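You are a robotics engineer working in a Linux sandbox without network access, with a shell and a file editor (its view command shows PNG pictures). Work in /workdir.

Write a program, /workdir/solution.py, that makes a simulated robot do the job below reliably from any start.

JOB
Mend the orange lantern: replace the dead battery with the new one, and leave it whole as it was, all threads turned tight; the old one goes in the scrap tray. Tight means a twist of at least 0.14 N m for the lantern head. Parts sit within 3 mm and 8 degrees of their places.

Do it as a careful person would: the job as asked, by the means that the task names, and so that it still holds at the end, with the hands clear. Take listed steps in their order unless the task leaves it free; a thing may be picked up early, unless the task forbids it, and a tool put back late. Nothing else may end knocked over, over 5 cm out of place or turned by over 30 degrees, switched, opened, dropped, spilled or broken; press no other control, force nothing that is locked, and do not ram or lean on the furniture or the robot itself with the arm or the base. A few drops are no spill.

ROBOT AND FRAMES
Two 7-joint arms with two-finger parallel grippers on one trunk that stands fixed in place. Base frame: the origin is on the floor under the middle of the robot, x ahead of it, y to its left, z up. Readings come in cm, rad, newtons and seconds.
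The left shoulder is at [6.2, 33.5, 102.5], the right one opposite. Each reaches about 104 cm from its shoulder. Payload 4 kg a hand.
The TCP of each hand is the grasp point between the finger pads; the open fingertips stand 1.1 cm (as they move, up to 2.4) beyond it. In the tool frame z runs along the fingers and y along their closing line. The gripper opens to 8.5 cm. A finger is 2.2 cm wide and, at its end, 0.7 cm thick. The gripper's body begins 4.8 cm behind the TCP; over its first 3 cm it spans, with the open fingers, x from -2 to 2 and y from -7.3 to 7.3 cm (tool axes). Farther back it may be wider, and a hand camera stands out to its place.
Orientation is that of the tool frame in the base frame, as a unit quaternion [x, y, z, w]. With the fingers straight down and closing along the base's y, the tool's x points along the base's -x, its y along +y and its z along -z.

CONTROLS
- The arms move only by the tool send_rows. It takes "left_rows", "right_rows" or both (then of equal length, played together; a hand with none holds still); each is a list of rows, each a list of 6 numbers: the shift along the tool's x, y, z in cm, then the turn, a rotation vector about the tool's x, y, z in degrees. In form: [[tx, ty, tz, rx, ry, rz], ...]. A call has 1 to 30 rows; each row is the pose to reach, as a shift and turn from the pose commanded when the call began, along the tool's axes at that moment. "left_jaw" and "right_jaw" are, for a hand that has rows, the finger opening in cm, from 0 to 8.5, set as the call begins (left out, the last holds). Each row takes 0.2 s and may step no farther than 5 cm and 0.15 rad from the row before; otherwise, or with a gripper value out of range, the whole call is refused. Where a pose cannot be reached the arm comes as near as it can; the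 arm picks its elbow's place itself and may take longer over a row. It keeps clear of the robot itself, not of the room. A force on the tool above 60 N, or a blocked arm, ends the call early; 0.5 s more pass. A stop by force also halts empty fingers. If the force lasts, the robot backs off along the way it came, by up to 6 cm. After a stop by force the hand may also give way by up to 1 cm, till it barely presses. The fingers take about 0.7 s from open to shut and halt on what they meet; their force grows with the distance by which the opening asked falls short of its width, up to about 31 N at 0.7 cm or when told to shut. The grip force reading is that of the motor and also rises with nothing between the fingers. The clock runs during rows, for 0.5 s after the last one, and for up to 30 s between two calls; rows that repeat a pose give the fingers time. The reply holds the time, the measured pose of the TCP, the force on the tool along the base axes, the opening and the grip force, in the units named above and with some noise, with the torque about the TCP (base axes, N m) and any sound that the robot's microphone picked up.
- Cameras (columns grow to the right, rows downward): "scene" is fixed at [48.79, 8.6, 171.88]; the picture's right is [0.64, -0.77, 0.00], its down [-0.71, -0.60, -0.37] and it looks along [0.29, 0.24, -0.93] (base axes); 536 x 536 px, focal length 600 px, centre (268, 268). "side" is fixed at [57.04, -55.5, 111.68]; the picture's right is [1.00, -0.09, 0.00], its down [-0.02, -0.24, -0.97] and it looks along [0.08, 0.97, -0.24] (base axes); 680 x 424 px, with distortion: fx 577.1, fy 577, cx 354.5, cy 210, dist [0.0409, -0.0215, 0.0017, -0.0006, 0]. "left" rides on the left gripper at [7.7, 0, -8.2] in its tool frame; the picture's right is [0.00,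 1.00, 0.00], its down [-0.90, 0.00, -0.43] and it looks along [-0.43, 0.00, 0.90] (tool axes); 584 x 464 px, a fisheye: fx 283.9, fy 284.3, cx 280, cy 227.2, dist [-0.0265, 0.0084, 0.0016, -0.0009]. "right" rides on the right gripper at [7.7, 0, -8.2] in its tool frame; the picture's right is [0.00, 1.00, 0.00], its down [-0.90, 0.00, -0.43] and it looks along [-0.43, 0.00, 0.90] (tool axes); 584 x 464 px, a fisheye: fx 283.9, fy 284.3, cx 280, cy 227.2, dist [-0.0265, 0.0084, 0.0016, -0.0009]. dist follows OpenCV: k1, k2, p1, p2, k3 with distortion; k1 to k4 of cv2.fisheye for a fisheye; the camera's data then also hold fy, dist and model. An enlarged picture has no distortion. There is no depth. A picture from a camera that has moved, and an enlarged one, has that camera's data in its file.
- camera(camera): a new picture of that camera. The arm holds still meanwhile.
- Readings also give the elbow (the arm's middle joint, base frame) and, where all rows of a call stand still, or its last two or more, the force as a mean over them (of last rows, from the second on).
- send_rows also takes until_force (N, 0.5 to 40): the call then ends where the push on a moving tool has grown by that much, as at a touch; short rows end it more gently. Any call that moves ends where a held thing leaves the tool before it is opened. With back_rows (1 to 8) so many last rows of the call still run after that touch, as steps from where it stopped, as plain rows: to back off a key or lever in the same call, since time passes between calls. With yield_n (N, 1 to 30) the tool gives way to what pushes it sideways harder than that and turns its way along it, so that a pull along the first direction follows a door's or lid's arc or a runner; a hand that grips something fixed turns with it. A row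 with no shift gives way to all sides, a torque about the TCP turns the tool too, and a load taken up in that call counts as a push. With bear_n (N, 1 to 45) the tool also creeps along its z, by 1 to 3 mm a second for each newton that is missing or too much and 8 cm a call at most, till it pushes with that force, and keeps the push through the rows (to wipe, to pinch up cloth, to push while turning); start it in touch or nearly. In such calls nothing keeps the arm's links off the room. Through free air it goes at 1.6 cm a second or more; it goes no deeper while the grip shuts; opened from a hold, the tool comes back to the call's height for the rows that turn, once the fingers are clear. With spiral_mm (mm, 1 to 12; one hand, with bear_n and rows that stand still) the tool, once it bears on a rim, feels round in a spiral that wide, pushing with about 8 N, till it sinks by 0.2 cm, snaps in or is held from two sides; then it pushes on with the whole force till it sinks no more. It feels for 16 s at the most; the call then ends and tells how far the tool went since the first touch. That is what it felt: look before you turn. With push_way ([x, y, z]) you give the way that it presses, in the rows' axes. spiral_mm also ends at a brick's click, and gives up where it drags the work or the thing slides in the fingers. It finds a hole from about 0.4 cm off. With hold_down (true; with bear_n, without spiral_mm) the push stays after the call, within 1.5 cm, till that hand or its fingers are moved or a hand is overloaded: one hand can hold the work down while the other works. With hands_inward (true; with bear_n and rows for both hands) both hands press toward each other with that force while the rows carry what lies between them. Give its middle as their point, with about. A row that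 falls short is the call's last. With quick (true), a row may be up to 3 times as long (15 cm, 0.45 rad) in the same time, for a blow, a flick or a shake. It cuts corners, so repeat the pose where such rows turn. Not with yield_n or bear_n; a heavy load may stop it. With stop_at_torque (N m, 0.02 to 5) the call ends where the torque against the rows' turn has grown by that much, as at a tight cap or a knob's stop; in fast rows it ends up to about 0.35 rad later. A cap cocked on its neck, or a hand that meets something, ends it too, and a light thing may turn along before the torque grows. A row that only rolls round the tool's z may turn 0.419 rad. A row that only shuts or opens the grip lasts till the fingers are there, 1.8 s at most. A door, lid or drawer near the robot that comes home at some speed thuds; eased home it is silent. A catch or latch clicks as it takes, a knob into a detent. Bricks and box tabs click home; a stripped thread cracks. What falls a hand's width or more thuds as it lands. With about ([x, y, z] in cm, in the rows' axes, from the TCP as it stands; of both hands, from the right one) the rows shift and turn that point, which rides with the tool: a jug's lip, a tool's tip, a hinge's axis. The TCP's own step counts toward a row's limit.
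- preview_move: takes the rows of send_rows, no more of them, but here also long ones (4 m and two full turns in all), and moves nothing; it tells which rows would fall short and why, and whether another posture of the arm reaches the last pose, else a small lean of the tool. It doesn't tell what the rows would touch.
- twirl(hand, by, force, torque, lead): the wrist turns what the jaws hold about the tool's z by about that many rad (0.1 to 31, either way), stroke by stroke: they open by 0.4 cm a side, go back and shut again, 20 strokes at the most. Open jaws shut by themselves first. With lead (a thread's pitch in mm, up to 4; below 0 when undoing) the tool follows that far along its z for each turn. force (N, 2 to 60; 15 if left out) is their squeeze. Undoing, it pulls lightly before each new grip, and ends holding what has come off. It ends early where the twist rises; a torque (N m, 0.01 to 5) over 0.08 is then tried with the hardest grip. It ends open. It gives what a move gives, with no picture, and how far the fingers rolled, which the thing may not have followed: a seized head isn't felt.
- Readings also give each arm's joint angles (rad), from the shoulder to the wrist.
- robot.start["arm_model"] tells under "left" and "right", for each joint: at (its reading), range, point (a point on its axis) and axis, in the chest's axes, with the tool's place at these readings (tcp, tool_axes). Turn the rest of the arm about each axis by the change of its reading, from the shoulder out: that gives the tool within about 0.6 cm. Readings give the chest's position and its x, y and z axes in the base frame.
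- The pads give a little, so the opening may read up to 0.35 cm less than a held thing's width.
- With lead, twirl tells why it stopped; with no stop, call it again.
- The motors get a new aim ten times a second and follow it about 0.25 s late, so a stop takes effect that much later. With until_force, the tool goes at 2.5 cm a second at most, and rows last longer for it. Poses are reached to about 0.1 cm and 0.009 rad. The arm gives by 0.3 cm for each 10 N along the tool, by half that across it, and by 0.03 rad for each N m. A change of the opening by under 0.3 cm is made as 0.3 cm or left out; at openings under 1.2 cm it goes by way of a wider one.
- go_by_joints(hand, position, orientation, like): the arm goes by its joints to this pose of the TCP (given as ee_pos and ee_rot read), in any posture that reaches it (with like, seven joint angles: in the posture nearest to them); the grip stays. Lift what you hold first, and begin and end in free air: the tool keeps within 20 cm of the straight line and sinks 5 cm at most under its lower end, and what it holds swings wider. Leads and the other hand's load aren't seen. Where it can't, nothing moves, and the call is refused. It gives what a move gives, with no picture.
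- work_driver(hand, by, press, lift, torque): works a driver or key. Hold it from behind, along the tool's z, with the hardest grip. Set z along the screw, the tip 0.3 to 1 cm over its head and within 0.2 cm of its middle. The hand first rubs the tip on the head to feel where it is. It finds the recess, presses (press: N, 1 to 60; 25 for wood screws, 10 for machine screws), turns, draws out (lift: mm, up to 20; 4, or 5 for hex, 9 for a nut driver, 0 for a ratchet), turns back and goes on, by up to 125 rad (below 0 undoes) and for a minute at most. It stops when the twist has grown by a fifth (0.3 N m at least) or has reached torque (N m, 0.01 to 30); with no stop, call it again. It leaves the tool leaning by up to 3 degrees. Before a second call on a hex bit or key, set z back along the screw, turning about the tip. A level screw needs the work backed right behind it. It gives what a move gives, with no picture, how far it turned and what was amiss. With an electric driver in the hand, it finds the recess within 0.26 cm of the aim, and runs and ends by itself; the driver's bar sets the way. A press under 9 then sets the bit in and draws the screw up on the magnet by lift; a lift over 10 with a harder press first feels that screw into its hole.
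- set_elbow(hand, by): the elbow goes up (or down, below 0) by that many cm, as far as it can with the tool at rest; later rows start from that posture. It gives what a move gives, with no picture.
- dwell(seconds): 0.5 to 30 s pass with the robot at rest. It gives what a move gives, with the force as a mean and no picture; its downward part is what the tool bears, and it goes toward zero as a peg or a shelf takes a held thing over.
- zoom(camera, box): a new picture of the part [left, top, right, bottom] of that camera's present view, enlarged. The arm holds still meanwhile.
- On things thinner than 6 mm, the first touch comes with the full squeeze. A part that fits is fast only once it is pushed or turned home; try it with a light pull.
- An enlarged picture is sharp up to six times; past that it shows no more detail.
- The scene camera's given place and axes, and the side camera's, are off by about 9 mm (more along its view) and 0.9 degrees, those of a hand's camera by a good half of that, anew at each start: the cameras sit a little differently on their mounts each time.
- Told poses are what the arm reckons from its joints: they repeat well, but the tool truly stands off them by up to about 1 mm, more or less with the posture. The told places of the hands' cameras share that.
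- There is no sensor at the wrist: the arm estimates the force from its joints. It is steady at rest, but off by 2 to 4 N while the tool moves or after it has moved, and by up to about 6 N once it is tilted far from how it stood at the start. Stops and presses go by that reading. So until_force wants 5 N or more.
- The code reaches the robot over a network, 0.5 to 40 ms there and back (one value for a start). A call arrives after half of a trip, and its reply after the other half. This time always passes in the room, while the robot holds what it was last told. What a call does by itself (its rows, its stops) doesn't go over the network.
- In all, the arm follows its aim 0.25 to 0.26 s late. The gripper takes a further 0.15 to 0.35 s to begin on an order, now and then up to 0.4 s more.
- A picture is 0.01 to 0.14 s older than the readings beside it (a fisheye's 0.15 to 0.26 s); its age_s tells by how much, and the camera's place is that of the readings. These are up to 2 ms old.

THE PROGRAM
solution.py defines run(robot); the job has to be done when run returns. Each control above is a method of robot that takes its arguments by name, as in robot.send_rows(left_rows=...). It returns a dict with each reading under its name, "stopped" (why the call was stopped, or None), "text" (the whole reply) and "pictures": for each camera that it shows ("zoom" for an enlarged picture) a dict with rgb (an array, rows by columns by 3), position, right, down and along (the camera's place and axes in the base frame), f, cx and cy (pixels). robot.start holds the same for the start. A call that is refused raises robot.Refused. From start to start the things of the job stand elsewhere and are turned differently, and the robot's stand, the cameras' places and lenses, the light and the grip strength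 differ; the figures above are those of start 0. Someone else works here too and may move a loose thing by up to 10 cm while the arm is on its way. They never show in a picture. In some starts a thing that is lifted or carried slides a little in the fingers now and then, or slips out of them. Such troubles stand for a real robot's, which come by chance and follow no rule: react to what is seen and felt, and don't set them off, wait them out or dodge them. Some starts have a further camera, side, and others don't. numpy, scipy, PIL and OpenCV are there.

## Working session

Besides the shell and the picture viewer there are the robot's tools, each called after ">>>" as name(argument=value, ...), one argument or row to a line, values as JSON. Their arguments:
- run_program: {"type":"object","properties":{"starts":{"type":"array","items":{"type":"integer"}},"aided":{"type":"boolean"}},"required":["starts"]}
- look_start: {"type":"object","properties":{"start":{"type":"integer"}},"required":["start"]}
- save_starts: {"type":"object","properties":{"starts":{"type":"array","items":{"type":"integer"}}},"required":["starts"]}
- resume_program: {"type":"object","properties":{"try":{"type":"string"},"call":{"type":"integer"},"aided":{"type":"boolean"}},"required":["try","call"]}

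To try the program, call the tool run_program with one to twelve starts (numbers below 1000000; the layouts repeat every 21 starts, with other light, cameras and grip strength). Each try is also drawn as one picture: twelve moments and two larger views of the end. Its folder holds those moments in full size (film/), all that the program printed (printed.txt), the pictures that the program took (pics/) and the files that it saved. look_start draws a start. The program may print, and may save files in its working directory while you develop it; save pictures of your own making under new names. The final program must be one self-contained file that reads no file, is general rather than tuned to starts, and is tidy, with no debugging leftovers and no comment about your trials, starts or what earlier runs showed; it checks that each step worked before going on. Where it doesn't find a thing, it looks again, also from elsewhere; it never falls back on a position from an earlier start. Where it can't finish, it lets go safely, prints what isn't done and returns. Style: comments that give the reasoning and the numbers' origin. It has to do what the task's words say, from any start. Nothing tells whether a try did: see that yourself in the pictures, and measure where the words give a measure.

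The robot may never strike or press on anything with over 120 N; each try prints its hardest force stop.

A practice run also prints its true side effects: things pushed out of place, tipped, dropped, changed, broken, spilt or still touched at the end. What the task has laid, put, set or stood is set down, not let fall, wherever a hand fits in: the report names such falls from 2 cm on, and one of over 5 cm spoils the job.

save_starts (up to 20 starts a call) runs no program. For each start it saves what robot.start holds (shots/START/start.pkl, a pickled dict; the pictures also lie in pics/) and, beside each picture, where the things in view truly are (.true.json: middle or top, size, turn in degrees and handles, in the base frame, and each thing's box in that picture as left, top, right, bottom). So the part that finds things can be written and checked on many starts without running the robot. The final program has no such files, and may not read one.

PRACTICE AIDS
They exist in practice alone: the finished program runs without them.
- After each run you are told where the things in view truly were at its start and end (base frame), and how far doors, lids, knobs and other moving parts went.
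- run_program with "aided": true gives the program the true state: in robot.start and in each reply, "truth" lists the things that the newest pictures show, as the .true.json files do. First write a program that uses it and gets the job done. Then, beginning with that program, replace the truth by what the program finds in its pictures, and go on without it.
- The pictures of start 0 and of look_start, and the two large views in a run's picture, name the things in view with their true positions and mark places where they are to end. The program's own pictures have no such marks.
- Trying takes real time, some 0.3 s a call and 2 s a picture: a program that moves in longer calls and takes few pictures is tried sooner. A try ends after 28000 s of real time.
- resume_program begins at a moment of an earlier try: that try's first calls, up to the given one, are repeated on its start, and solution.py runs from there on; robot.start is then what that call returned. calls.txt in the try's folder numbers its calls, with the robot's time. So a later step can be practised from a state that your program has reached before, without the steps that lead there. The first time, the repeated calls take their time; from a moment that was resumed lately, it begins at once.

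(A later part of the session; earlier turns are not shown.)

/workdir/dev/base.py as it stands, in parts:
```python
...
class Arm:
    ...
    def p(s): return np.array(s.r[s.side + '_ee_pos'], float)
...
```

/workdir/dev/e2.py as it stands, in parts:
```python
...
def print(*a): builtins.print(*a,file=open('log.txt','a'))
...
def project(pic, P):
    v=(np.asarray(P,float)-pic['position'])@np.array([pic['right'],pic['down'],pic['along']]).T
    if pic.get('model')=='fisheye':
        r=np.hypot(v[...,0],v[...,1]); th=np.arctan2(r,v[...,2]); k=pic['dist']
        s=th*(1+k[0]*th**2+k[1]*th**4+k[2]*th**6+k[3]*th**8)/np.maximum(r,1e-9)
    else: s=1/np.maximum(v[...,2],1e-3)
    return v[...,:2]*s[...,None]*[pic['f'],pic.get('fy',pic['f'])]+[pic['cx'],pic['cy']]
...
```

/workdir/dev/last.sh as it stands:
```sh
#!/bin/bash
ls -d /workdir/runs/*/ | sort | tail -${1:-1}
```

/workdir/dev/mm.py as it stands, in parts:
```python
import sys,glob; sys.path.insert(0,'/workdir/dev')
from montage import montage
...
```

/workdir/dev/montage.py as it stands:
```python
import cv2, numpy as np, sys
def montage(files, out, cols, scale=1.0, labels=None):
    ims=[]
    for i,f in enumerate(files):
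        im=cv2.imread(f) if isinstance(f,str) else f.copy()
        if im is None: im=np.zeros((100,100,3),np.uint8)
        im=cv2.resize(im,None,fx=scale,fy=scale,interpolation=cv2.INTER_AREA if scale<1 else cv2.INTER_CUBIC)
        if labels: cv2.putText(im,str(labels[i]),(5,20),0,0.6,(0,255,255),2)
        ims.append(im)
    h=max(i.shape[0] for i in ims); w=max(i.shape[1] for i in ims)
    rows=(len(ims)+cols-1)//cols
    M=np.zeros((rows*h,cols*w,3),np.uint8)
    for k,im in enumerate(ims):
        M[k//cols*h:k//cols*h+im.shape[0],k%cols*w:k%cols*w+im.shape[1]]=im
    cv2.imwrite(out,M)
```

>>> run_program(
  starts=[2,3,4,5,7,8,9,10,11,13,14,15],
  aided=true,
)

```text
start 2: the program ran to its end; ended at 305 s after 158 calls; force stops 0; side effects: none; picture: runs/018_start2/film.png
truly, at the start (base frame, cm): lantern body middle [65.1, 32.5, 76.9], turned -155.0 degrees; new battery middle [75.6, 39.0, 77.1], turned 88.0 degrees; reflector cup middle [65.1, 32.5, 83.3], turned -155.0 degrees; thick lens middle [65.1, 32.5, 85.0], turned -155.0 degrees; lantern head middle [65.1, 32.5, 82.5], turned -155.0 degrees; scrap tray inside top [81.2, 26.0, 74.4], turned -90.0 degrees; duster middle [63.8, 13.0, 75.6], its own corners [[55.3, 22.1, 74.6], [53.4, 3.9, 74.5], [74.4, 4.0, 74.5], [74.5, 22.1, 74.5]], 54% lying open; rag dish middle [64.0, 13.0, 75.1], turned -90.0 degrees; card holder middle [42.0, 91.2, 74.9], turned 0.0 degrees
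truly, at the end (base frame, cm): lantern body middle [65.3, 32.7, 76.9], turned -157.0 degrees; new battery middle [65.3, 32.6, 78.3], turned -157.0 degrees; contact cap middle [65.3, 32.6, 80.9], turned -159.0 degrees; reflector cup middle [65.2, 32.6, 83.3], turned -159.0 degrees; thick lens middle [65.2, 32.5, 85.0], turned -159.0 degrees; lantern head middle [65.3, 32.7, 82.5], turned -98.0 degrees; dead battery middle [80.3, 26.0, 77.5], turned 175.0 degrees; scrap tray inside top [81.2, 26.0, 74.4], turned -90.0 degrees; scrap tray middle [81.2, 26.0, 75.5], turned -90.0 degrees; duster middle [63.8, 13.0, 75.6], its own corners [[55.3, 22.1, 74.6], [53.4, 3.9, 74.5], [74.4, 4.0, 74.5], [74.5, 22.1, 74.5]], 54% lying open; rag dish middle [64.0, 13.0, 75.1], turned -90.0 degrees; lantern leaflet middle [101.0, 26.4, 87.3], turned -87.0 degrees

start 3: the program ran to its end; ended at 308 s after 158 calls; force stops 0; side effects: none; picture: runs/018_start3/film.png
truly, at the start (base frame, cm): lantern body middle [68.8, 33.3, 76.9], turned -158.0 degrees; new battery middle [71.4, 23.7, 77.1], turned -112.0 degrees; reflector cup middle [68.8, 33.3, 83.3], turned -158.0 degrees; thick lens middle [68.8, 33.3, 85.0], turned -158.0 degrees; lantern head middle [68.8, 33.3, 82.5], turned -158.0 degrees; scrap tray inside top [86.2, 21.0, 74.4], turned -90.0 degrees; card holder middle [47.0, 86.2, 74.9], turned 0.0 degrees; duster middle [68.8, 8.0, 75.6], its own corners [[60.3, 17.1, 74.6], [58.4, -1.1, 74.5], [79.4, -1.0, 74.5], [79.5, 17.1, 74.5]], 54% lying open; rag dish middle [69.0, 8.0, 75.1], turned -90.0 degrees
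truly, at the end (base frame, cm): lantern body middle [68.9, 33.1, 76.9], turned -171.0 degrees; new battery middle [68.9, 33.1, 78.3], turned -171.0 degrees; contact cap middle [68.9, 33.2, 80.9], turned -173.0 degrees; light puck middle [68.9, 33.1, 82.6], turned -175.0 degrees; reflector cup middle [68.9, 33.2, 83.3], turned -175.0 degrees; thick lens middle [68.9, 33.2, 85.0], turned -177.0 degrees; lantern head middle [68.9, 33.1, 82.5], turned -112.0 degrees; dead battery middle [85.9, 21.0, 77.5], turned 171.0 degrees; scrap tray inside top [86.2, 21.0, 74.4], turned -90.0 degrees; scrap tray middle [86.2, 21.0, 75.5], turned -90.0 degrees; duster middle [68.8, 8.0, 75.6], its own corners [[60.3, 17.1, 74.6], [58.4, -1.1, 74.5], [79.4, -1.0, 74.5], [79.5, 17.1, 74.5]], 54% lying open; rag dish middle [69.0, 8.0, 75.1], turned -90.0 degrees; lantern leaflet middle [107.0, 30.9, 87.3], turned -87.0 degrees

start 4: the program crashed; ended at 3 s after 2 calls; force stops 0; side effects: none; picture: runs/018_start4/film.png
truly, at the start (base frame, cm): lantern body middle [66.8, -22.3, 76.9], turned -136.0 degrees; new battery middle [76.9, -26.5, 77.1], turned 2.0 degrees; reflector cup middle [66.8, -22.3, 83.3], turned -136.0 degrees; thick lens middle [66.8, -22.3, 85.0], turned -136.0 degrees; lantern head middle [66.8, -22.3, 82.5], turned -136.0 degrees; scrap tray inside top [69.7, -39.8, 74.4], turned 163.0 degrees; duster middle [50.7, -46.5, 75.6], its own corners [[51.2, -34.1, 74.6], [37.0, -45.6, 74.5], [51.9, -60.4, 74.5], [64.8, -47.7, 74.5]], 54% lying open; rag dish middle [50.9, -46.7, 75.1], turned -135.0 degrees; scrap tray middle [69.7, -39.8, 75.5], turned 163.0 degrees; lantern leaflet middle [85.7, -63.3, 87.3], turned -132.0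 degrees
truly, at the end (base frame, cm): lantern body middle [66.8, -22.3, 76.9], turned -136.0 degrees; new battery middle [76.9, -26.5, 77.1], turned 2.0 degrees; reflector cup middle [66.8, -22.3, 83.3], turned -136.0 degrees; thick lens middle [66.8, -22.3, 85.0], turned -136.0 degrees; lantern head middle [66.8, -22.3, 82.5], turned -136.0 degrees; scrap tray inside top [69.7, -39.8, 74.4], turned 163.0 degrees; duster middle [50.7, -46.5, 75.6], its own corners [[51.2, -34.1, 74.6], [37.0, -45.6, 74.5], [51.9, -60.4, 74.5], [64.8, -47.7, 74.5]], 54% lying open; rag dish middle [50.9, -46.7, 75.1], turned -135.0 degrees; scrap tray middle [69.7, -39.8, 75.5], turned 163.0 degrees; lantern leaflet middle [85.7, -63.3, 87.3], turned -132.0 degrees
Traceback (most recent call last):
  File "solution.py", line 169, in run
    a.go(a.inside([L[0],L[1],98]),a.near(az+180),hold=2); a.keep('wide',a.pic()); moved('survey'); L=a.T('lantern head')
    ~~~~^^^^^^^^^^^^^^^^^^^^^^^^^^^^^^^^^^^^^^^^^^^^^^^^
  File "solution.py", line 111, in go
    r=s.rows(rows,jaw,**kw); fr=fr[20:]
  File "solution.py", line 37, in rows
    return s.take(s.robot.send_rows(**a, **kw))
                  ~~~~~~~~~~~~~~~~~^^^^^^^^^^^
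Refused: row 1 steps farther than a row can; nothing moved

start 5: the program ran to its end; ended at 304 s after 169 calls; force stops 0; side effects: none; picture: runs/018_start5/film.png
truly, at the start (base frame, cm): lantern body middle [62.1, 30.5, 76.9], turned -71.0 degrees; new battery middle [70.7, 33.7, 77.1], turned -110.0 degrees; reflector cup middle [62.1, 30.5, 83.3], turned -71.0 degrees; thick lens middle [62.1, 30.5, 85.0], turned -71.0 degrees; lantern head middle [62.1, 30.5, 82.5], turned -71.0 degrees; scrap tray inside top [81.2, 21.0, 74.4], turned -90.0 degrees; duster middle [63.8, 8.0, 75.6], its own corners [[55.3, 17.1, 74.6], [53.4, -1.1, 74.5], [74.4, -1.0, 74.5], [74.6, 17.1, 74.5]], 54% lying open; rag dish middle [64.0, 8.0, 75.1], turned -90.0 degrees; card holder middle [42.0, 86.2, 74.9], turned 0.0 degrees
truly, at the end (base frame, cm): lantern body middle [62.6, 30.4, 76.9], turned -88.0 degrees; new battery middle [62.6, 30.4, 78.3], turned 92.0 degrees; contact cap middle [62.6, 30.3, 80.9], turned -87.0 degrees; light puck middle [62.6, 30.3, 82.6], turned -87.0 degrees; reflector cup middle [62.6, 30.3, 83.3], turned -87.0 degrees; thick lens middle [62.6, 30.3, 85.0], turned -87.0 degrees; lantern head middle [62.6, 30.4, 82.5], turned -26.0 degrees; dead battery middle [80.5, 21.1, 77.5], turned -9.0 degrees; scrap tray inside top [81.2, 21.0, 74.4], turned -90.0 degrees; scrap tray middle [81.2, 21.0, 75.5], turned -90.0 degrees; duster middle [63.8, 8.0, 75.6], its own corners [[55.3, 17.1, 74.6], [53.4, -1.1, 74.5], [74.4, -1.0, 74.5], [74.6, 17.1, 74.5]], 54% lying open; rag dish middle [64.0, 8.0, 75.1], turned -90.0 degrees; lantern leaflet middle [101.4, 17.3, 87.3], turned -87.0 degrees

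start 7: the program ran to its end; ended at 301 s after 163 calls; force stops 0; side effects: none; picture: runs/018_start7/film.png
truly, at the start (base frame, cm): lantern body middle [62.0, 33.9, 76.9], turned -118.0 degrees; new battery middle [52.2, 37.8, 77.1], turned 175.0 degrees; reflector cup middle [62.0, 33.9, 83.3], turned -118.0 degrees; thick lens middle [62.0, 33.9, 85.0], turned -118.0 degrees; lantern head middle [62.0, 33.9, 82.5], turned -118.0 degrees; scrap tray inside top [81.2, 21.0, 74.4], turned -90.0 degrees; duster middle [63.8, 8.0, 75.6], its own corners [[55.3, 17.1, 74.6], [53.4, -1.1, 74.5], [74.4, -1.0, 74.5], [74.6, 17.1, 74.5]], 54% lying open; rag dish middle [64.0, 8.0, 75.1], turned -90.0 degrees
truly, at the end (base frame, cm): lantern body middle [62.1, 33.9, 76.9], turned -128.0 degrees; new battery middle [62.1, 33.9, 78.3], turned -128.0 degrees; contact cap middle [62.2, 33.8, 80.9], turned -128.0 degrees; light puck middle [62.1, 33.8, 82.6], turned -128.0 degrees; reflector cup middle [62.1, 33.7, 83.3], turned -128.0 degrees; thick lens middle [62.1, 33.7, 85.0], turned -128.0 degrees; lantern head middle [62.1, 33.9, 82.5], turned -64.0 degrees; dead battery middle [80.6, 21.0, 77.5], turned 171.0 degrees; scrap tray inside top [81.2, 21.0, 74.4], turned -90.0 degrees; scrap tray middle [81.2, 21.0, 75.5], turned -90.0 degrees; duster middle [63.8, 8.0, 75.6], its own corners [[55.3, 17.1, 74.6], [53.4, -1.1, 74.5], [74.4, -1.0, 74.5], [74.6, 17.1, 74.5]], 54% lying open; rag dish middle [64.0, 8.0, 75.1], turned -90.0 degrees; lantern leaflet middle [101.0, 34.5, 87.3], turned -87.0 degrees

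start 8: the program ran to its end; ended at 292 s after 162 calls; force stops 0; side effects: none; picture: runs/018_start8/film.png
truly, at the start (base frame, cm): lantern body middle [64.4, 38.1, 76.9], turned -104.0 degrees; new battery middle [62.8, 28.4, 77.1], turned 11.0 degrees; reflector cup middle [64.4, 38.1, 83.3], turned -104.0 degrees; thick lens middle [64.4, 38.1, 85.0], turned -104.0 degrees; lantern head middle [64.4, 38.1, 82.5], turned -104.0 degrees; scrap tray inside top [81.2, 26.0, 74.4], turned -90.0 degrees; duster middle [63.8, 13.0, 75.6], its own corners [[55.3, 22.1, 74.6], [53.4, 3.9, 74.5], [74.4, 4.0, 74.5], [74.6, 22.1, 74.5]], 54% lying open; rag dish middle [64.0, 13.0, 75.1], turned -90.0 degrees
truly, at the end (base frame, cm): lantern body middle [64.7, 38.1, 76.9], turned -106.0 degrees; new battery middle [64.7, 38.1, 78.3], turned -106.0 degrees; contact cap middle [64.7, 38.2, 80.9], turned -107.0 degrees; light puck middle [64.7, 38.2, 82.6], turned -106.0 degrees; reflector cup middle [64.7, 38.2, 83.3], turned -106.0 degrees; thick lens middle [64.7, 38.2, 85.0], turned -106.0 degrees; lantern head middle [64.7, 38.1, 82.5], turned -46.0 degrees; dead battery middle [80.5, 26.1, 77.5], turned 174.0 degrees; scrap tray inside top [81.2, 26.0, 74.4], turned -90.0 degrees; scrap tray middle [81.2, 26.0, 75.5], turned -90.0 degrees; duster middle [63.8, 13.0, 75.6], its own corners [[55.3, 22.1, 74.6], [53.4, 3.9, 74.5], [74.4, 4.0, 74.5], [74.6, 22.1, 74.5]], 54% lying open; rag dish middle [64.0, 13.0, 75.1], turned -90.0 degrees; lantern leaflet middle [102.2, 39.4, 87.3], turned -94.0 degrees

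start 9: the program crashed; ended at 3 s after 2 calls; force stops 0; side effects: none; picture: runs/018_start9/film.png
truly, at the start (base frame, cm): lantern body middle [69.3, -24.6, 76.9], turned 176.0 degrees; new battery middle [76.0, -37.5, 77.1], turned -42.0 degrees; reflector cup middle [69.3, -24.6, 83.3], turned 176.0 degrees; thick lens middle [69.3, -24.6, 85.0], turned 176.0 degrees; lantern head middle [69.3, -24.6, 82.5], turned 176.0 degrees; scrap tray inside top [68.7, -46.1, 74.4], turned -135.0 degrees; duster middle [47.2, -43.0, 75.6], its own corners [[47.7, -30.6, 74.6], [33.4, -42.1, 74.5], [48.4, -56.8, 74.5], [61.3, -44.1, 74.5]], 54% lying open; rag dish middle [47.4, -43.1, 75.1], turned -135.0 degrees; scrap tray middle [68.7, -46.1, 75.5], turned -135.0 degrees; lantern leaflet middle [85.5, -60.8, 87.3], turned -127.0 degrees; spray can middle [21.4, -85.8, 79.4], turned -135.0 degrees; swab tub middle [16.5, -80.3, 77.9], turned -135.0 degrees
truly, at the end (base frame, cm): lantern body middle [69.3, -24.6, 76.9], turned 176.0 degrees; new battery middle [76.0, -37.5, 77.1], turned -42.0 degrees; reflector cup middle [69.3, -24.6, 83.3], turned 176.0 degrees; thick lens middle [69.3, -24.6, 85.0], turned 176.0 degrees; lantern head middle [69.3, -24.6, 82.5], turned 176.0 degrees; scrap tray inside top [68.7, -46.1, 74.4], turned -135.0 degrees; duster middle [47.2, -43.0, 75.6], its own corners [[47.7, -30.6, 74.6], [33.4, -42.1, 74.5], [48.4, -56.8, 74.5], [61.3, -44.1, 74.5]], 54% lying open; rag dish middle [47.4, -43.1, 75.1], turned -135.0 degrees; scrap tray middle [68.7, -46.1, 75.5], turned -135.0 degrees; lantern leaflet middle [85.5, -60.8, 87.3], turned -127.0 degrees
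Traceback (most recent call last):
  File "solution.py", line 169, in run
    a.go(a.inside([L[0],L[1],98]),a.near(az+180),hold=2); a.keep('wide',a.pic()); moved('survey'); L=a.T('lantern head')
    ~~~~^^^^^^^^^^^^^^^^^^^^^^^^^^^^^^^^^^^^^^^^^^^^^^^^
  File "solution.py", line 111, in go
    r=s.rows(rows,jaw,**kw); fr=fr[20:]
  File "solution.py", line 37, in rows
    return s.take(s.robot.send_rows(**a, **kw))
                  ~~~~~~~~~~~~~~~~~^^^^^^^^^^^
Refused: row 1 steps farther than a row can; nothing moved

start 10: the program ran to its end; ended at 288 s after 162 calls; force stops 0; side effects: none; picture: runs/018_start10/film.png
truly, at the start (base frame, cm): lantern body middle [63.8, 34.0, 76.9], turned -41.0 degrees; new battery middle [53.5, 21.4, 77.1], turned 44.0 degrees; reflector cup middle [63.8, 34.0, 83.3], turned -41.0 degrees; thick lens middle [63.8, 34.0, 85.0], turned -41.0 degrees; lantern head middle [63.8, 34.0, 82.5], turned -41.0 degrees; scrap tray inside top [81.2, 21.0, 74.4], turned -90.0 degrees; duster middle [63.8, 8.0, 75.6], its own corners [[55.3, 17.1, 74.6], [53.4, -1.1, 74.5], [74.4, -1.0, 74.5], [74.6, 17.1, 74.5]], 54% lying open; card holder middle [42.0, 86.2, 74.9], turned 0.0 degrees; rag dish middle [64.0, 8.0, 75.1], turned -90.0 degrees
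truly, at the end (base frame, cm): lantern body middle [64.1, 34.0, 76.9], turned -52.0 degrees; new battery middle [64.0, 34.0, 78.3], turned -52.0 degrees; contact cap middle [64.0, 34.0, 80.9], turned -52.0 degrees; light puck middle [64.0, 34.0, 82.6], turned -52.0 degrees; reflector cup middle [64.0, 34.0, 83.3], turned -52.0 degrees; thick lens middle [64.0, 34.0, 85.0], turned -52.0 degrees; lantern head middle [64.1, 34.0, 82.5], turned 10.0 degrees; dead battery middle [80.5, 21.0, 77.5], turned -9.0 degrees; scrap tray inside top [81.2, 21.0, 74.4], turned -90.0 degrees; scrap tray middle [81.2, 21.0, 75.5], turned -90.0 degrees; duster middle [63.8, 8.0, 75.6], its own corners [[55.3, 17.1, 74.6], [53.4, -1.1, 74.5], [74.4, -1.0, 74.5], [74.6, 17.1, 74.5]], 54% lying open; rag dish middle [64.0, 8.0, 75.1], turned -90.0 degrees; lantern leaflet middle [103.9, 30.8, 87.3], turned -97.0 degrees

start 11: the program ran to its end; ended at 297 s after 164 calls; force stops 0; side effects: none; picture: runs/018_start11/film.png
truly, at the start (base frame, cm): lantern body middle [74.7, 28.4, 76.9], turned -97.0 degrees; new battery middle [62.0, 27.2, 77.1], turned 127.0 degrees; reflector cup middle [74.7, 28.4, 83.3], turned -97.0 degrees; thick lens middle [74.7, 28.4, 85.0], turned -97.0 degrees; lantern head middle [74.7, 28.4, 82.5], turned -97.0 degrees; scrap tray inside top [86.2, 21.0, 74.4], turned -90.0 degrees
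truly, at the end (base frame, cm): lantern body middle [75.0, 28.4, 76.9], turned -97.0 degrees; new battery middle [75.0, 28.3, 78.3], turned 83.0 degrees; contact cap middle [75.0, 28.3, 80.9], turned -93.0 degrees; reflector cup middle [75.0, 28.3, 83.3], turned -96.0 degrees; thick lens middle [75.1, 28.2, 85.0], turned -96.0 degrees; lantern head middle [75.0, 28.4, 82.5], turned -49.0 degrees; dead battery middle [85.9, 21.2, 77.5], turned 172.0 degrees; scrap tray inside top [86.2, 21.0, 74.4], turned -90.0 degrees; scrap tray middle [86.2, 21.0, 75.5], turned -90.0 degrees; duster middle [68.8, 8.0, 75.6], its own corners [[60.3, 17.1, 74.6], [58.4, -1.1, 74.5], [79.4, -1.0, 74.5], [79.6, 17.1, 74.5]], 54% lying open; rag dish middle [69.0, 8.0, 75.1], turned -90.0 degrees; lantern leaflet middle [105.8, 38.0, 87.3], turned -85.0 degrees

start 13: the program ran to its end; ended at 285 s after 157 calls; force stops 0; side effects: none; picture: runs/018_start13/film.png
truly, at the start (base frame, cm): lantern body middle [61.4, 31.8, 76.9], turned -59.0 degrees; new battery middle [58.4, 22.3, 77.1], turned 130.0 degrees; reflector cup middle [61.4, 31.8, 83.3], turned -59.0 degrees; thick lens middle [61.4, 31.8, 85.0], turned -59.0 degrees; lantern head middle [61.4, 31.8, 82.5], turned -59.0 degrees; scrap tray inside top [81.2, 21.0, 74.4], turned -90.0 degrees; card holder middle [42.0, 86.2, 74.9], turned 0.0 degrees; duster middle [63.8, 8.0, 75.6], its own corners [[55.3, 17.1, 74.6], [53.4, -1.1, 74.5], [74.4, -1.0, 74.5], [74.6, 17.1, 74.5]], 54% lying open; rag dish middle [64.0, 8.0, 75.1], turned -90.0 degrees
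truly, at the end (base frame, cm): lantern body middle [61.8, 31.7, 76.9], turned -70.0 degrees; new battery middle [61.8, 31.7, 78.3], turned 110.0 degrees; contact cap middle [61.8, 31.7, 80.9], turned -69.0 degrees; light puck middle [61.7, 31.7, 82.6], turned -69.0 degrees; reflector cup middle [61.7, 31.7, 83.3], turned -69.0 degrees; thick lens middle [61.7, 31.7, 85.0], turned -69.0 degrees; lantern head middle [61.8, 31.7, 82.5], turned -7.0 degrees; dead battery middle [80.5, 21.2, 77.5], turned -9.0 degrees; scrap tray inside top [81.2, 21.0, 74.4], turned -90.0 degrees; scrap tray middle [81.2, 21.0, 75.5], turned -90.0 degrees; duster middle [63.8, 8.0, 75.6], its own corners [[55.3, 17.1, 74.6], [53.4, -1.1, 74.5], [74.4, -1.0, 74.5], [74.6, 17.1, 74.5]], 54% lying open; rag dish middle [64.0, 8.0, 75.1], turned -90.0 degrees; lantern leaflet middle [99.5, 39.4, 87.3], turned -92.0 degrees

start 14: the program ran to its end; ended at 290 s after 164 calls; force stops 0; side effects: none; picture: runs/018_start14/film.png
truly, at the start (base frame, cm): lantern body middle [64.8, 31.7, 76.9], turned -123.0 degrees; new battery middle [57.8, 21.6, 77.1], turned 26.0 degrees; reflector cup middle [64.8, 31.7, 83.3], turned -123.0 degrees; thick lens middle [64.8, 31.7, 85.0], turned -123.0 degrees; lantern head middle [64.8, 31.7, 82.5], turned -123.0 degrees; scrap tray inside top [81.2, 21.0, 74.4], turned -90.0 degrees; duster middle [63.8, 8.0, 75.6], its own corners [[55.3, 17.1, 74.6], [53.4, -1.1, 74.5], [74.4, -1.0, 74.5], [74.6, 17.1, 74.5]], 54% lying open; rag dish middle [64.0, 8.0, 75.1], turned -90.0 degrees
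truly, at the end (base frame, cm): lantern body middle [65.0, 31.6, 76.9], turned -128.0 degrees; new battery middle [65.0, 31.6, 78.3], turned 52.0 degrees; contact cap middle [65.1, 31.5, 80.9], turned -129.0 degrees; light puck middle [65.0, 31.5, 82.6], turned -129.0 degrees; reflector cup middle [65.0, 31.5, 83.3], turned -129.0 degrees; thick lens middle [65.0, 31.5, 85.0], turned -129.0 degrees; lantern head middle [65.0, 31.6, 82.5], turned -65.0 degrees; dead battery middle [80.4, 21.1, 77.5], turned 171.0 degrees; scrap tray inside top [81.2, 21.0, 74.4], turned -90.0 degrees; scrap tray middle [81.2, 21.0, 75.5], turned -90.0 degrees; duster middle [63.8, 8.0, 75.6], its own corners [[55.3, 17.1, 74.6], [53.4, -1.1, 74.5], [74.4, -1.0, 74.5], [74.6, 17.1, 74.5]], 54% lying open; rag dish middle [64.0, 8.0, 75.1], turned -90.0 degrees; lantern leaflet middle [103.2, 26.1, 87.3], turned -102.0 degrees

start 15: the program ran to its end; ended at 305 s after 165 calls; force stops 0; side effects: none; picture: runs/018_start15/film.png
truly, at the start (base frame, cm): lantern body middle [74.6, 43.4, 76.9], turned -53.0 degrees; new battery middle [70.2, 32.5, 77.1], turned -127.0 degrees; reflector cup middle [74.6, 43.4, 83.3], turned -53.0 degrees; thick lens middle [74.6, 43.4, 85.0], turned -53.0 degrees; lantern head middle [74.6, 43.4, 82.5], turned -53.0 degrees; scrap tray inside top [91.2, 26.0, 74.4], turned -90.0 degrees
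truly, at the end (base frame, cm): lantern body middle [75.3, 43.3, 76.9], turned -69.0 degrees; new battery middle [75.3, 43.3, 78.3], turned 111.0 degrees; contact cap middle [75.2, 43.3, 80.9], turned -66.0 degrees; light puck middle [75.2, 43.3, 82.6], turned -66.0 degrees; reflector cup middle [75.2, 43.2, 83.3], turned -67.0 degrees; thick lens middle [75.2, 43.3, 85.0], turned -67.0 degrees; lantern head middle [75.3, 43.3, 82.5], turned -9.0 degrees; dead battery middle [90.9, 25.9, 77.5], turned -5.0 degrees; scrap tray inside top [91.2, 26.0, 74.4], turned -90.0 degrees; scrap tray middle [91.2, 26.0, 75.5], turned -90.0 degrees; duster middle [73.8, 13.0, 75.6], its own corners [[65.3, 22.1, 74.6], [63.4, 3.9, 74.5], [84.4, 4.0, 74.5], [84.6, 22.1, 74.5]], 54% lying open; rag dish middle [74.0, 13.0, 75.1], turned -90.0 degrees; lantern leaflet middle [112.9, 28.7, 87.3], turned -101.0 degrees
```

```bash
cd /workdir; for d in $(dev/last.sh 12); do echo $d; grep -E "MOVED|STOP|EXTRA|TILT|blocked|too far|END" $d/log.txt | grep -v "it sank\|went since" | cut -c1-220 | head -8; done
```

```text
/workdir/runs/018_start10/
END
/workdir/runs/018_start11/
END
/workdir/runs/018_start13/
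END
/workdir/runs/018_start14/
END
/workdir/runs/018_start15/
  blocked new 4.459999999999994
END
/workdir/runs/018_start2/
  blocked stack 1.4799999999999898
END
/workdir/runs/018_start3/
  blocked head 0.3999999999999915
END
/workdir/runs/018_start4/
  EXTRA 2.6 ['right hand out of reach, approached as far as the arm can: row 8 (row 8: joint 6, 7 at its end (1 is at the shoulder); s']
/workdir/runs/018_start5/
END
/workdir/runs/018_start7/
  blocked head 0.3499999999999943
END
/workdir/runs/018_start8/
END
/workdir/runs/018_start9/
  EXTRA 2.9 ['right hand out of reach, approached as far as the arm can: row 9 (row 9: joint 6, 7 at its end (1 is at the shoulder); s']
```

```bash
cd /workdir; python3 - <<'E'
import glob,re
for d in sorted(glob.glob('runs/018*')):
    L=open(d+'/log.txt').read().split('\n'); out=[]
    for l in L:
        m=re.search(r'in hand \[(.*?)\] tilt (\S+)',l)
        if m: v=[float(x) for x in m[1].split()]; out.append(f"{v[0]:.1f}/{v[2]:.1f}/{m[2]}")
    if len(out)<3: continue
    gf=re.findall(r'gf (\S+)','\n'.join(L))[0]
    print(d[9:],'gf',gf,' '.join(out)); print('     ',[l.split()[1:4] for l in L if 'tight' in l],[l.split('[')[1][:-1].split(', ')[-1] for l in L if 'fine' in l])
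E
grep -h -A3 "blocked head" runs/018_start3/log.txt runs/018_start7/log.txt | cut -c1-150; du -sh runs; df -h /workdir | tail -1
```

```text
start10 gf 31.3 -0.1/1.2/0 -0.1/1.2/0 -0.1/1.2/0 -0.1/1.5/0 -0.0/1.4/0 -0.4/4.2/1 -0.3/4.1/1 -0.3/4.2/1 0.1/4.3/0 -0.1/4.2/0 -0.1/4.3/0 0.0/1.5/0 -0.0/1.4/0 0.0/1.0/0 0.0/1.1/0
      [['0.3', '16.1', '1.0'], ['0.22', '15.3', '-4.0'], ['0.36', '15.6', '-10.0']] ['0.014', '0.02', '0.01']
start11 gf 33.8 -0.1/1.2/0 -0.1/1.2/0 -0.1/1.2/0 0.0/1.5/0 0.0/1.5/1 -0.7/4.3/1 -0.8/4.3/1 -0.8/4.2/1 0.0/4.2/0 0.0/4.2/0 0.1/4.2/1 -0.0/1.5/0 0.0/1.4/0 -0.1/1.1/0 -0.1/1.0/0
      [['0.11', '20.6', '1.0'], ['0.16', '19.9', '1.0'], ['0.24', '20.4', '0.0']] ['0.022', '0.022', '0.014']
start13 gf 43.5 -0.2/1.2/0 -0.2/1.1/0 -0.2/1.2/0 0.0/1.5/0 -0.0/1.5/1 -0.4/4.2/1 -0.4/4.3/1 -0.4/4.3/1 0.0/4.2/1 0.0/4.2/1 0.0/4.2/1 -0.0/1.5/0 -0.0/1.4/0 0.0/1.1/0 0.1/1.1/0
      [['0.25', '17.7', '-1.0'], ['0.53', '15.8', '-5.0'], ['0.52', '15.3', '-11.0']] ['0.028', '0.01', '0.01']
start14 gf 39.9 -0.2/1.1/0 -0.1/1.1/0 -0.1/1.2/0 -0.1/1.4/1 -0.0/1.4/0 -0.5/4.1/0 -0.5/4.1/0 -0.5/4.2/0 -0.0/4.2/0 -0.0/4.2/1 -0.0/4.2/1 -0.1/1.5/1 -0.0/1.5/0 0.0/1.2/0 0.0/1.2/0
      [['0.24', '17.9', '-1.0'], ['0.28', '13.5', '-2.0'], ['0.29', '11.4', '-4.0']] ['0.063', '0.028', '0.014']
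start15 gf 35.7 -0.3/1.2/0 -0.2/1.2/1 -0.2/1.2/0 0.0/1.4/0 0.1/1.5/0 -1.1/4.3/0 -1.1/4.3/1 -1.2/4.3/1 -0.0/4.2/0 0.2/4.1/0 0.1/4.2/0 -0.1/1.4/0 -0.1/1.4/1 -0.1/1.0/0 0.0/1.0/0
      [['0.43', '18.4', '-4.0'], ['0.53', '17.7', '-10.0'], ['0.54', '17.8', '-15.0']] ['0.014', '0.02', '0.014']
start2 gf 42.6 -0.1/1.2/0 -0.1/1.1/0 -0.1/1.2/0 -0.1/1.5/0 -0.0/1.4/0 -0.4/4.2/1 -0.3/4.2/0 -0.5/4.2/0 -0.1/4.2/0 -0.0/4.2/1 -0.1/4.2/1 0.1/1.4/0 -0.0/1.4/0 -0.0/1.0/0 0.0/1.0/0
      [['0.44', '17.0', '3.0'], ['0.43', '16.1', '3.0'], ['0.6', '15.1', '-1.0']] ['0.01', '0.014', '0.022']
start3 gf 26.1 -0.2/1.1/0 -0.1/1.1/0 -0.1/1.1/0 0.0/1.6/0 0.0/1.6/0 -0.7/4.3/0 -0.7/4.3/0 -0.8/4.3/0 -0.0/4.2/1 -0.0/4.1/1 0.0/4.2/1 -0.0/1.4/0 0.0/1.4/0 0.1/1.1/0 0.1/1.0/0
      [['0.38', '16.7', '-1.0'], ['0.38', '15.7', '-7.0'], ['0.39', '17.4', '-12.0']] ['0.022', '0.028', '0.022']
start5 gf 40.6 -0.1/1.1/0 -0.1/1.1/0 -0.1/1.2/0 -0.0/1.6/0 -0.0/1.6/0 -0.3/4.2/1 -0.4/4.2/0 -0.3/4.2/1 0.0/4.3/0 -0.1/4.2/0 -0.0/4.3/0 0.1/1.4/0 0.1/1.4/0 0.0/1.1/0 0.0/1.1/0
      [['0.46', '18.4', '-4.0'], ['0.23', '17.7', '-10.0'], ['0.45', '17.4', '-16.0']] ['0.061', '0.02', '0.051']
start7 gf 23.6 -0.1/1.1/0 -0.2/1.2/0 -0.1/1.1/0 0.0/1.5/1 0.0/1.5/0 -0.3/4.2/1 -0.3/4.3/1 -0.3/4.2/1 0.0/4.1/0 0.0/4.1/0 -0.1/4.1/0 -0.1/1.4/0 -0.1/1.4/0 -0.0/1.1/0 -0.0/1.1/0
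      [['0.24', '18.5', '-3.0'], ['0.32', '14.6', '-5.0'], ['0.4', '14.7', '-10.0']] ['0.03', '0.01', '0.014']
start8 gf 35.7 -0.1/1.2/0 -0.2/1.2/1 -0.1/1.2/0 0.2/1.6/0 0.1/1.5/0 -0.3/4.2/1 -0.3/4.2/1 -0.2/4.2/1 -0.1/4.2/0 -0.1/4.2/0 -0.0/4.2/0 0.0/1.5/0 -0.0/1.5/0 0.0/1.1/0 -0.0/1.1/0
      [['0.32', '17.6', '2.0'], ['0.38', '14.8', '2.0'], ['0.46', '14.2', '-1.0']] ['0.022', '0.085', '0.02']
  blocked head 0.3999999999999915
  EXTRA 233.8 ['the left tool went since the first touch: [-0.27, -0.2, -0.41]']
  put head dz -0.01
  head t=234 in hand [ 0.09 -0.    1.04] tilt 0 gap 5.61 gf 26.9
--
  blocked head 0.3499999999999943
  EXTRA 226.8 ['the left tool went since the first touch: [-0.16, 0.08, -0.24]']
  put head dz 0.04
  head t=227 in hand [-0.03  0.04  1.09] tilt 0 gap 5.61 gf 23.7
676M	runs
/dev/vda        252G  2.1G   80G   3% /
```

```bash
cd /workdir; mkdir -p src; cat > dev/v0.py <<'E'
import cv2, numpy as np, math, pickle, glob, sys
from scipy.spatial.transform import Rotation as Rot
from scipy.optimize import least_squares
from scipy.ndimage import map_coordinates
np.set_printoptions(precision=3, suppress=True, linewidth=170)
sys.path.insert(0,'/workdir/dev')
from montage import montage
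DARK=(-1,0,0); ORANGE=(1,-1,0)
def rings(*rz,n=48):
    a=np.arange(n)*2*np.pi/n
    return np.vstack([np.c_[r*np.cos(a),r*np.sin(a),np.full(n,z)] for r,z in rz])
def box(x,y,z): return np.array([[a,b,c] for a in x for b in y for c in z],float)
def load(d): return pickle.load(open(d+'/data.pkl','rb'))
def proj(p,P,cal):
    A=np.array([p['right'],p['down'],p['along']])
    v=((P-p['position'])@A.T-cal[:3])@Rot.from_rotvec(cal[3:]).as_matrix()
    return v[:,:2]/v[:,2:]*p['f']+[p['cx'],p['cy']]
def edges(p,parts,cal,reach,step=6):
    """parts: (fn(theta)->verts world, chan) evaluated; returns per part (i,j,t,normal,found px, strength)"""
    U=[proj(p,V,cal) for V,c in parts]; H=[cv2.convexHull(u.astype(np.float32),returnPoints=False)[:,0] for u in U]
    out=[]; h,w=p['rgb'].shape[:2]
    for k,(V,c) in enumerate(parts):
        if c is None: continue
        u=U[k][H[k]]; e=np.roll(u,-1,0)-u; l=np.hypot(*e.T); cum=np.r_[0,np.cumsum(l)]
        s=np.arange(step/2,cum[-1],step); i=np.searchsorted(cum,s)-1; t=(s-cum[i])/l[i]
        q=u[i]+e[i]*t[:,None]; n=np.c_[e[i,1],-e[i,0]]/l[i,None]; n*=np.sign(((q-u.mean(0))*n).sum(1))[:,None]
        M=np.zeros((h,w),np.uint8)
        for m in range(k+1,len(parts)): cv2.fillConvexPoly(M,U[m][H[m]].round().astype(np.int32),1)
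        M=cv2.dilate(M,np.ones((9,9),np.uint8))
        ok=(q>4).all(1)&(q<[w-5,h-5]).all(1); ok[ok]=M[q[ok,1].astype(int),q[ok,0].astype(int)]==0
        F=cv2.GaussianBlur(p['rgb'].astype(np.float32)@np.float32(c),(0,0),1.2)
        d=np.arange(-reach-1,reach+2); S=q[ok,None]+n[ok,None]*d[:,None]
        prof=map_coordinates(F,[S[...,1],S[...,0]],order=1,mode='nearest'); g=(prof[:,:-2]-prof[:,2:])/2
        b=np.argmax((g*np.exp(-.5*(d[1:-1]/reach)**2))[:,1:-1],1)+1; r=np.arange(len(b)); g0,g1,g2=g[r,b-1],g[r,b],g[r,b+1]
        off=d[1:-1][b]+np.clip(.5*(g0-g2)/np.minimum(g0-2*g1+g2,-1e-6),-1,1); good=g1>2.5
        out.append((k,H[k][i][ok][good],np.roll(H[k],-1)[i][ok][good],t[ok][good],n[ok][good],(q[ok]+n[ok]*off[:,None])[good],g1[good]))
    return out
def resid(p,parts,cal,E):
    return np.concatenate([((proj(p,parts[k][0][i]*(1-t[:,None])+parts[k][0][j]*t[:,None],cal)-x)*n).sum(1) for k,i,j,t,n,x,g in E])
def draw(p,parts,cal,E):
    im=p['rgb'][:,:,::-1].copy()
    for V,c in parts: cv2.polylines(im,[(cv2.convexHull(proj(p,V,cal).astype(np.float32))*16).round().astype(np.int32)],True,(0,255,255) if c else (255,0,255),1,cv2.LINE_AA,4)
    r=resid(p,parts,cal,E)
    for x,e in zip(np.vstack([e[5] for e in E]),r): cv2.circle(im,tuple(x.round().astype(int)),1,(0,255,0) if abs(e)<1 else (0,0,255),-1)
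    return im
E
python3 - <<'E'
import sys; sys.path.insert(0,'/workdir/dev')
from v0 import *
D=load('/workdir/runs/018_start13'); print([d[0] for d in D])
D=[d for d in D if d[0] not in('wide','scene','tray')]; D=D[:20]
montage([d[1]['rgb'][:,:,::-1] for d in D],'/workdir/dev/m1.png',7,0.48,[d[0] for d in D])
E
```

```text
['wide', 'cal', 'cal', 'cal', 'cal', 'head_grip', 'head_up', 'wide', 'scene', 'head_held', 'stack', 'stack_grip', 'wide', 'scene', 'stack_held', 'dead', 'dead_grip', 'wide', 'tray', 'pocket', 'wide', 'new', 'new_grip', 'new_over', 'new_in', 'stack_table', 'stack_over', 'stack_in', 'head_table', 'head_over', 'head_in', 'tight', 'tight', 'tight']
```

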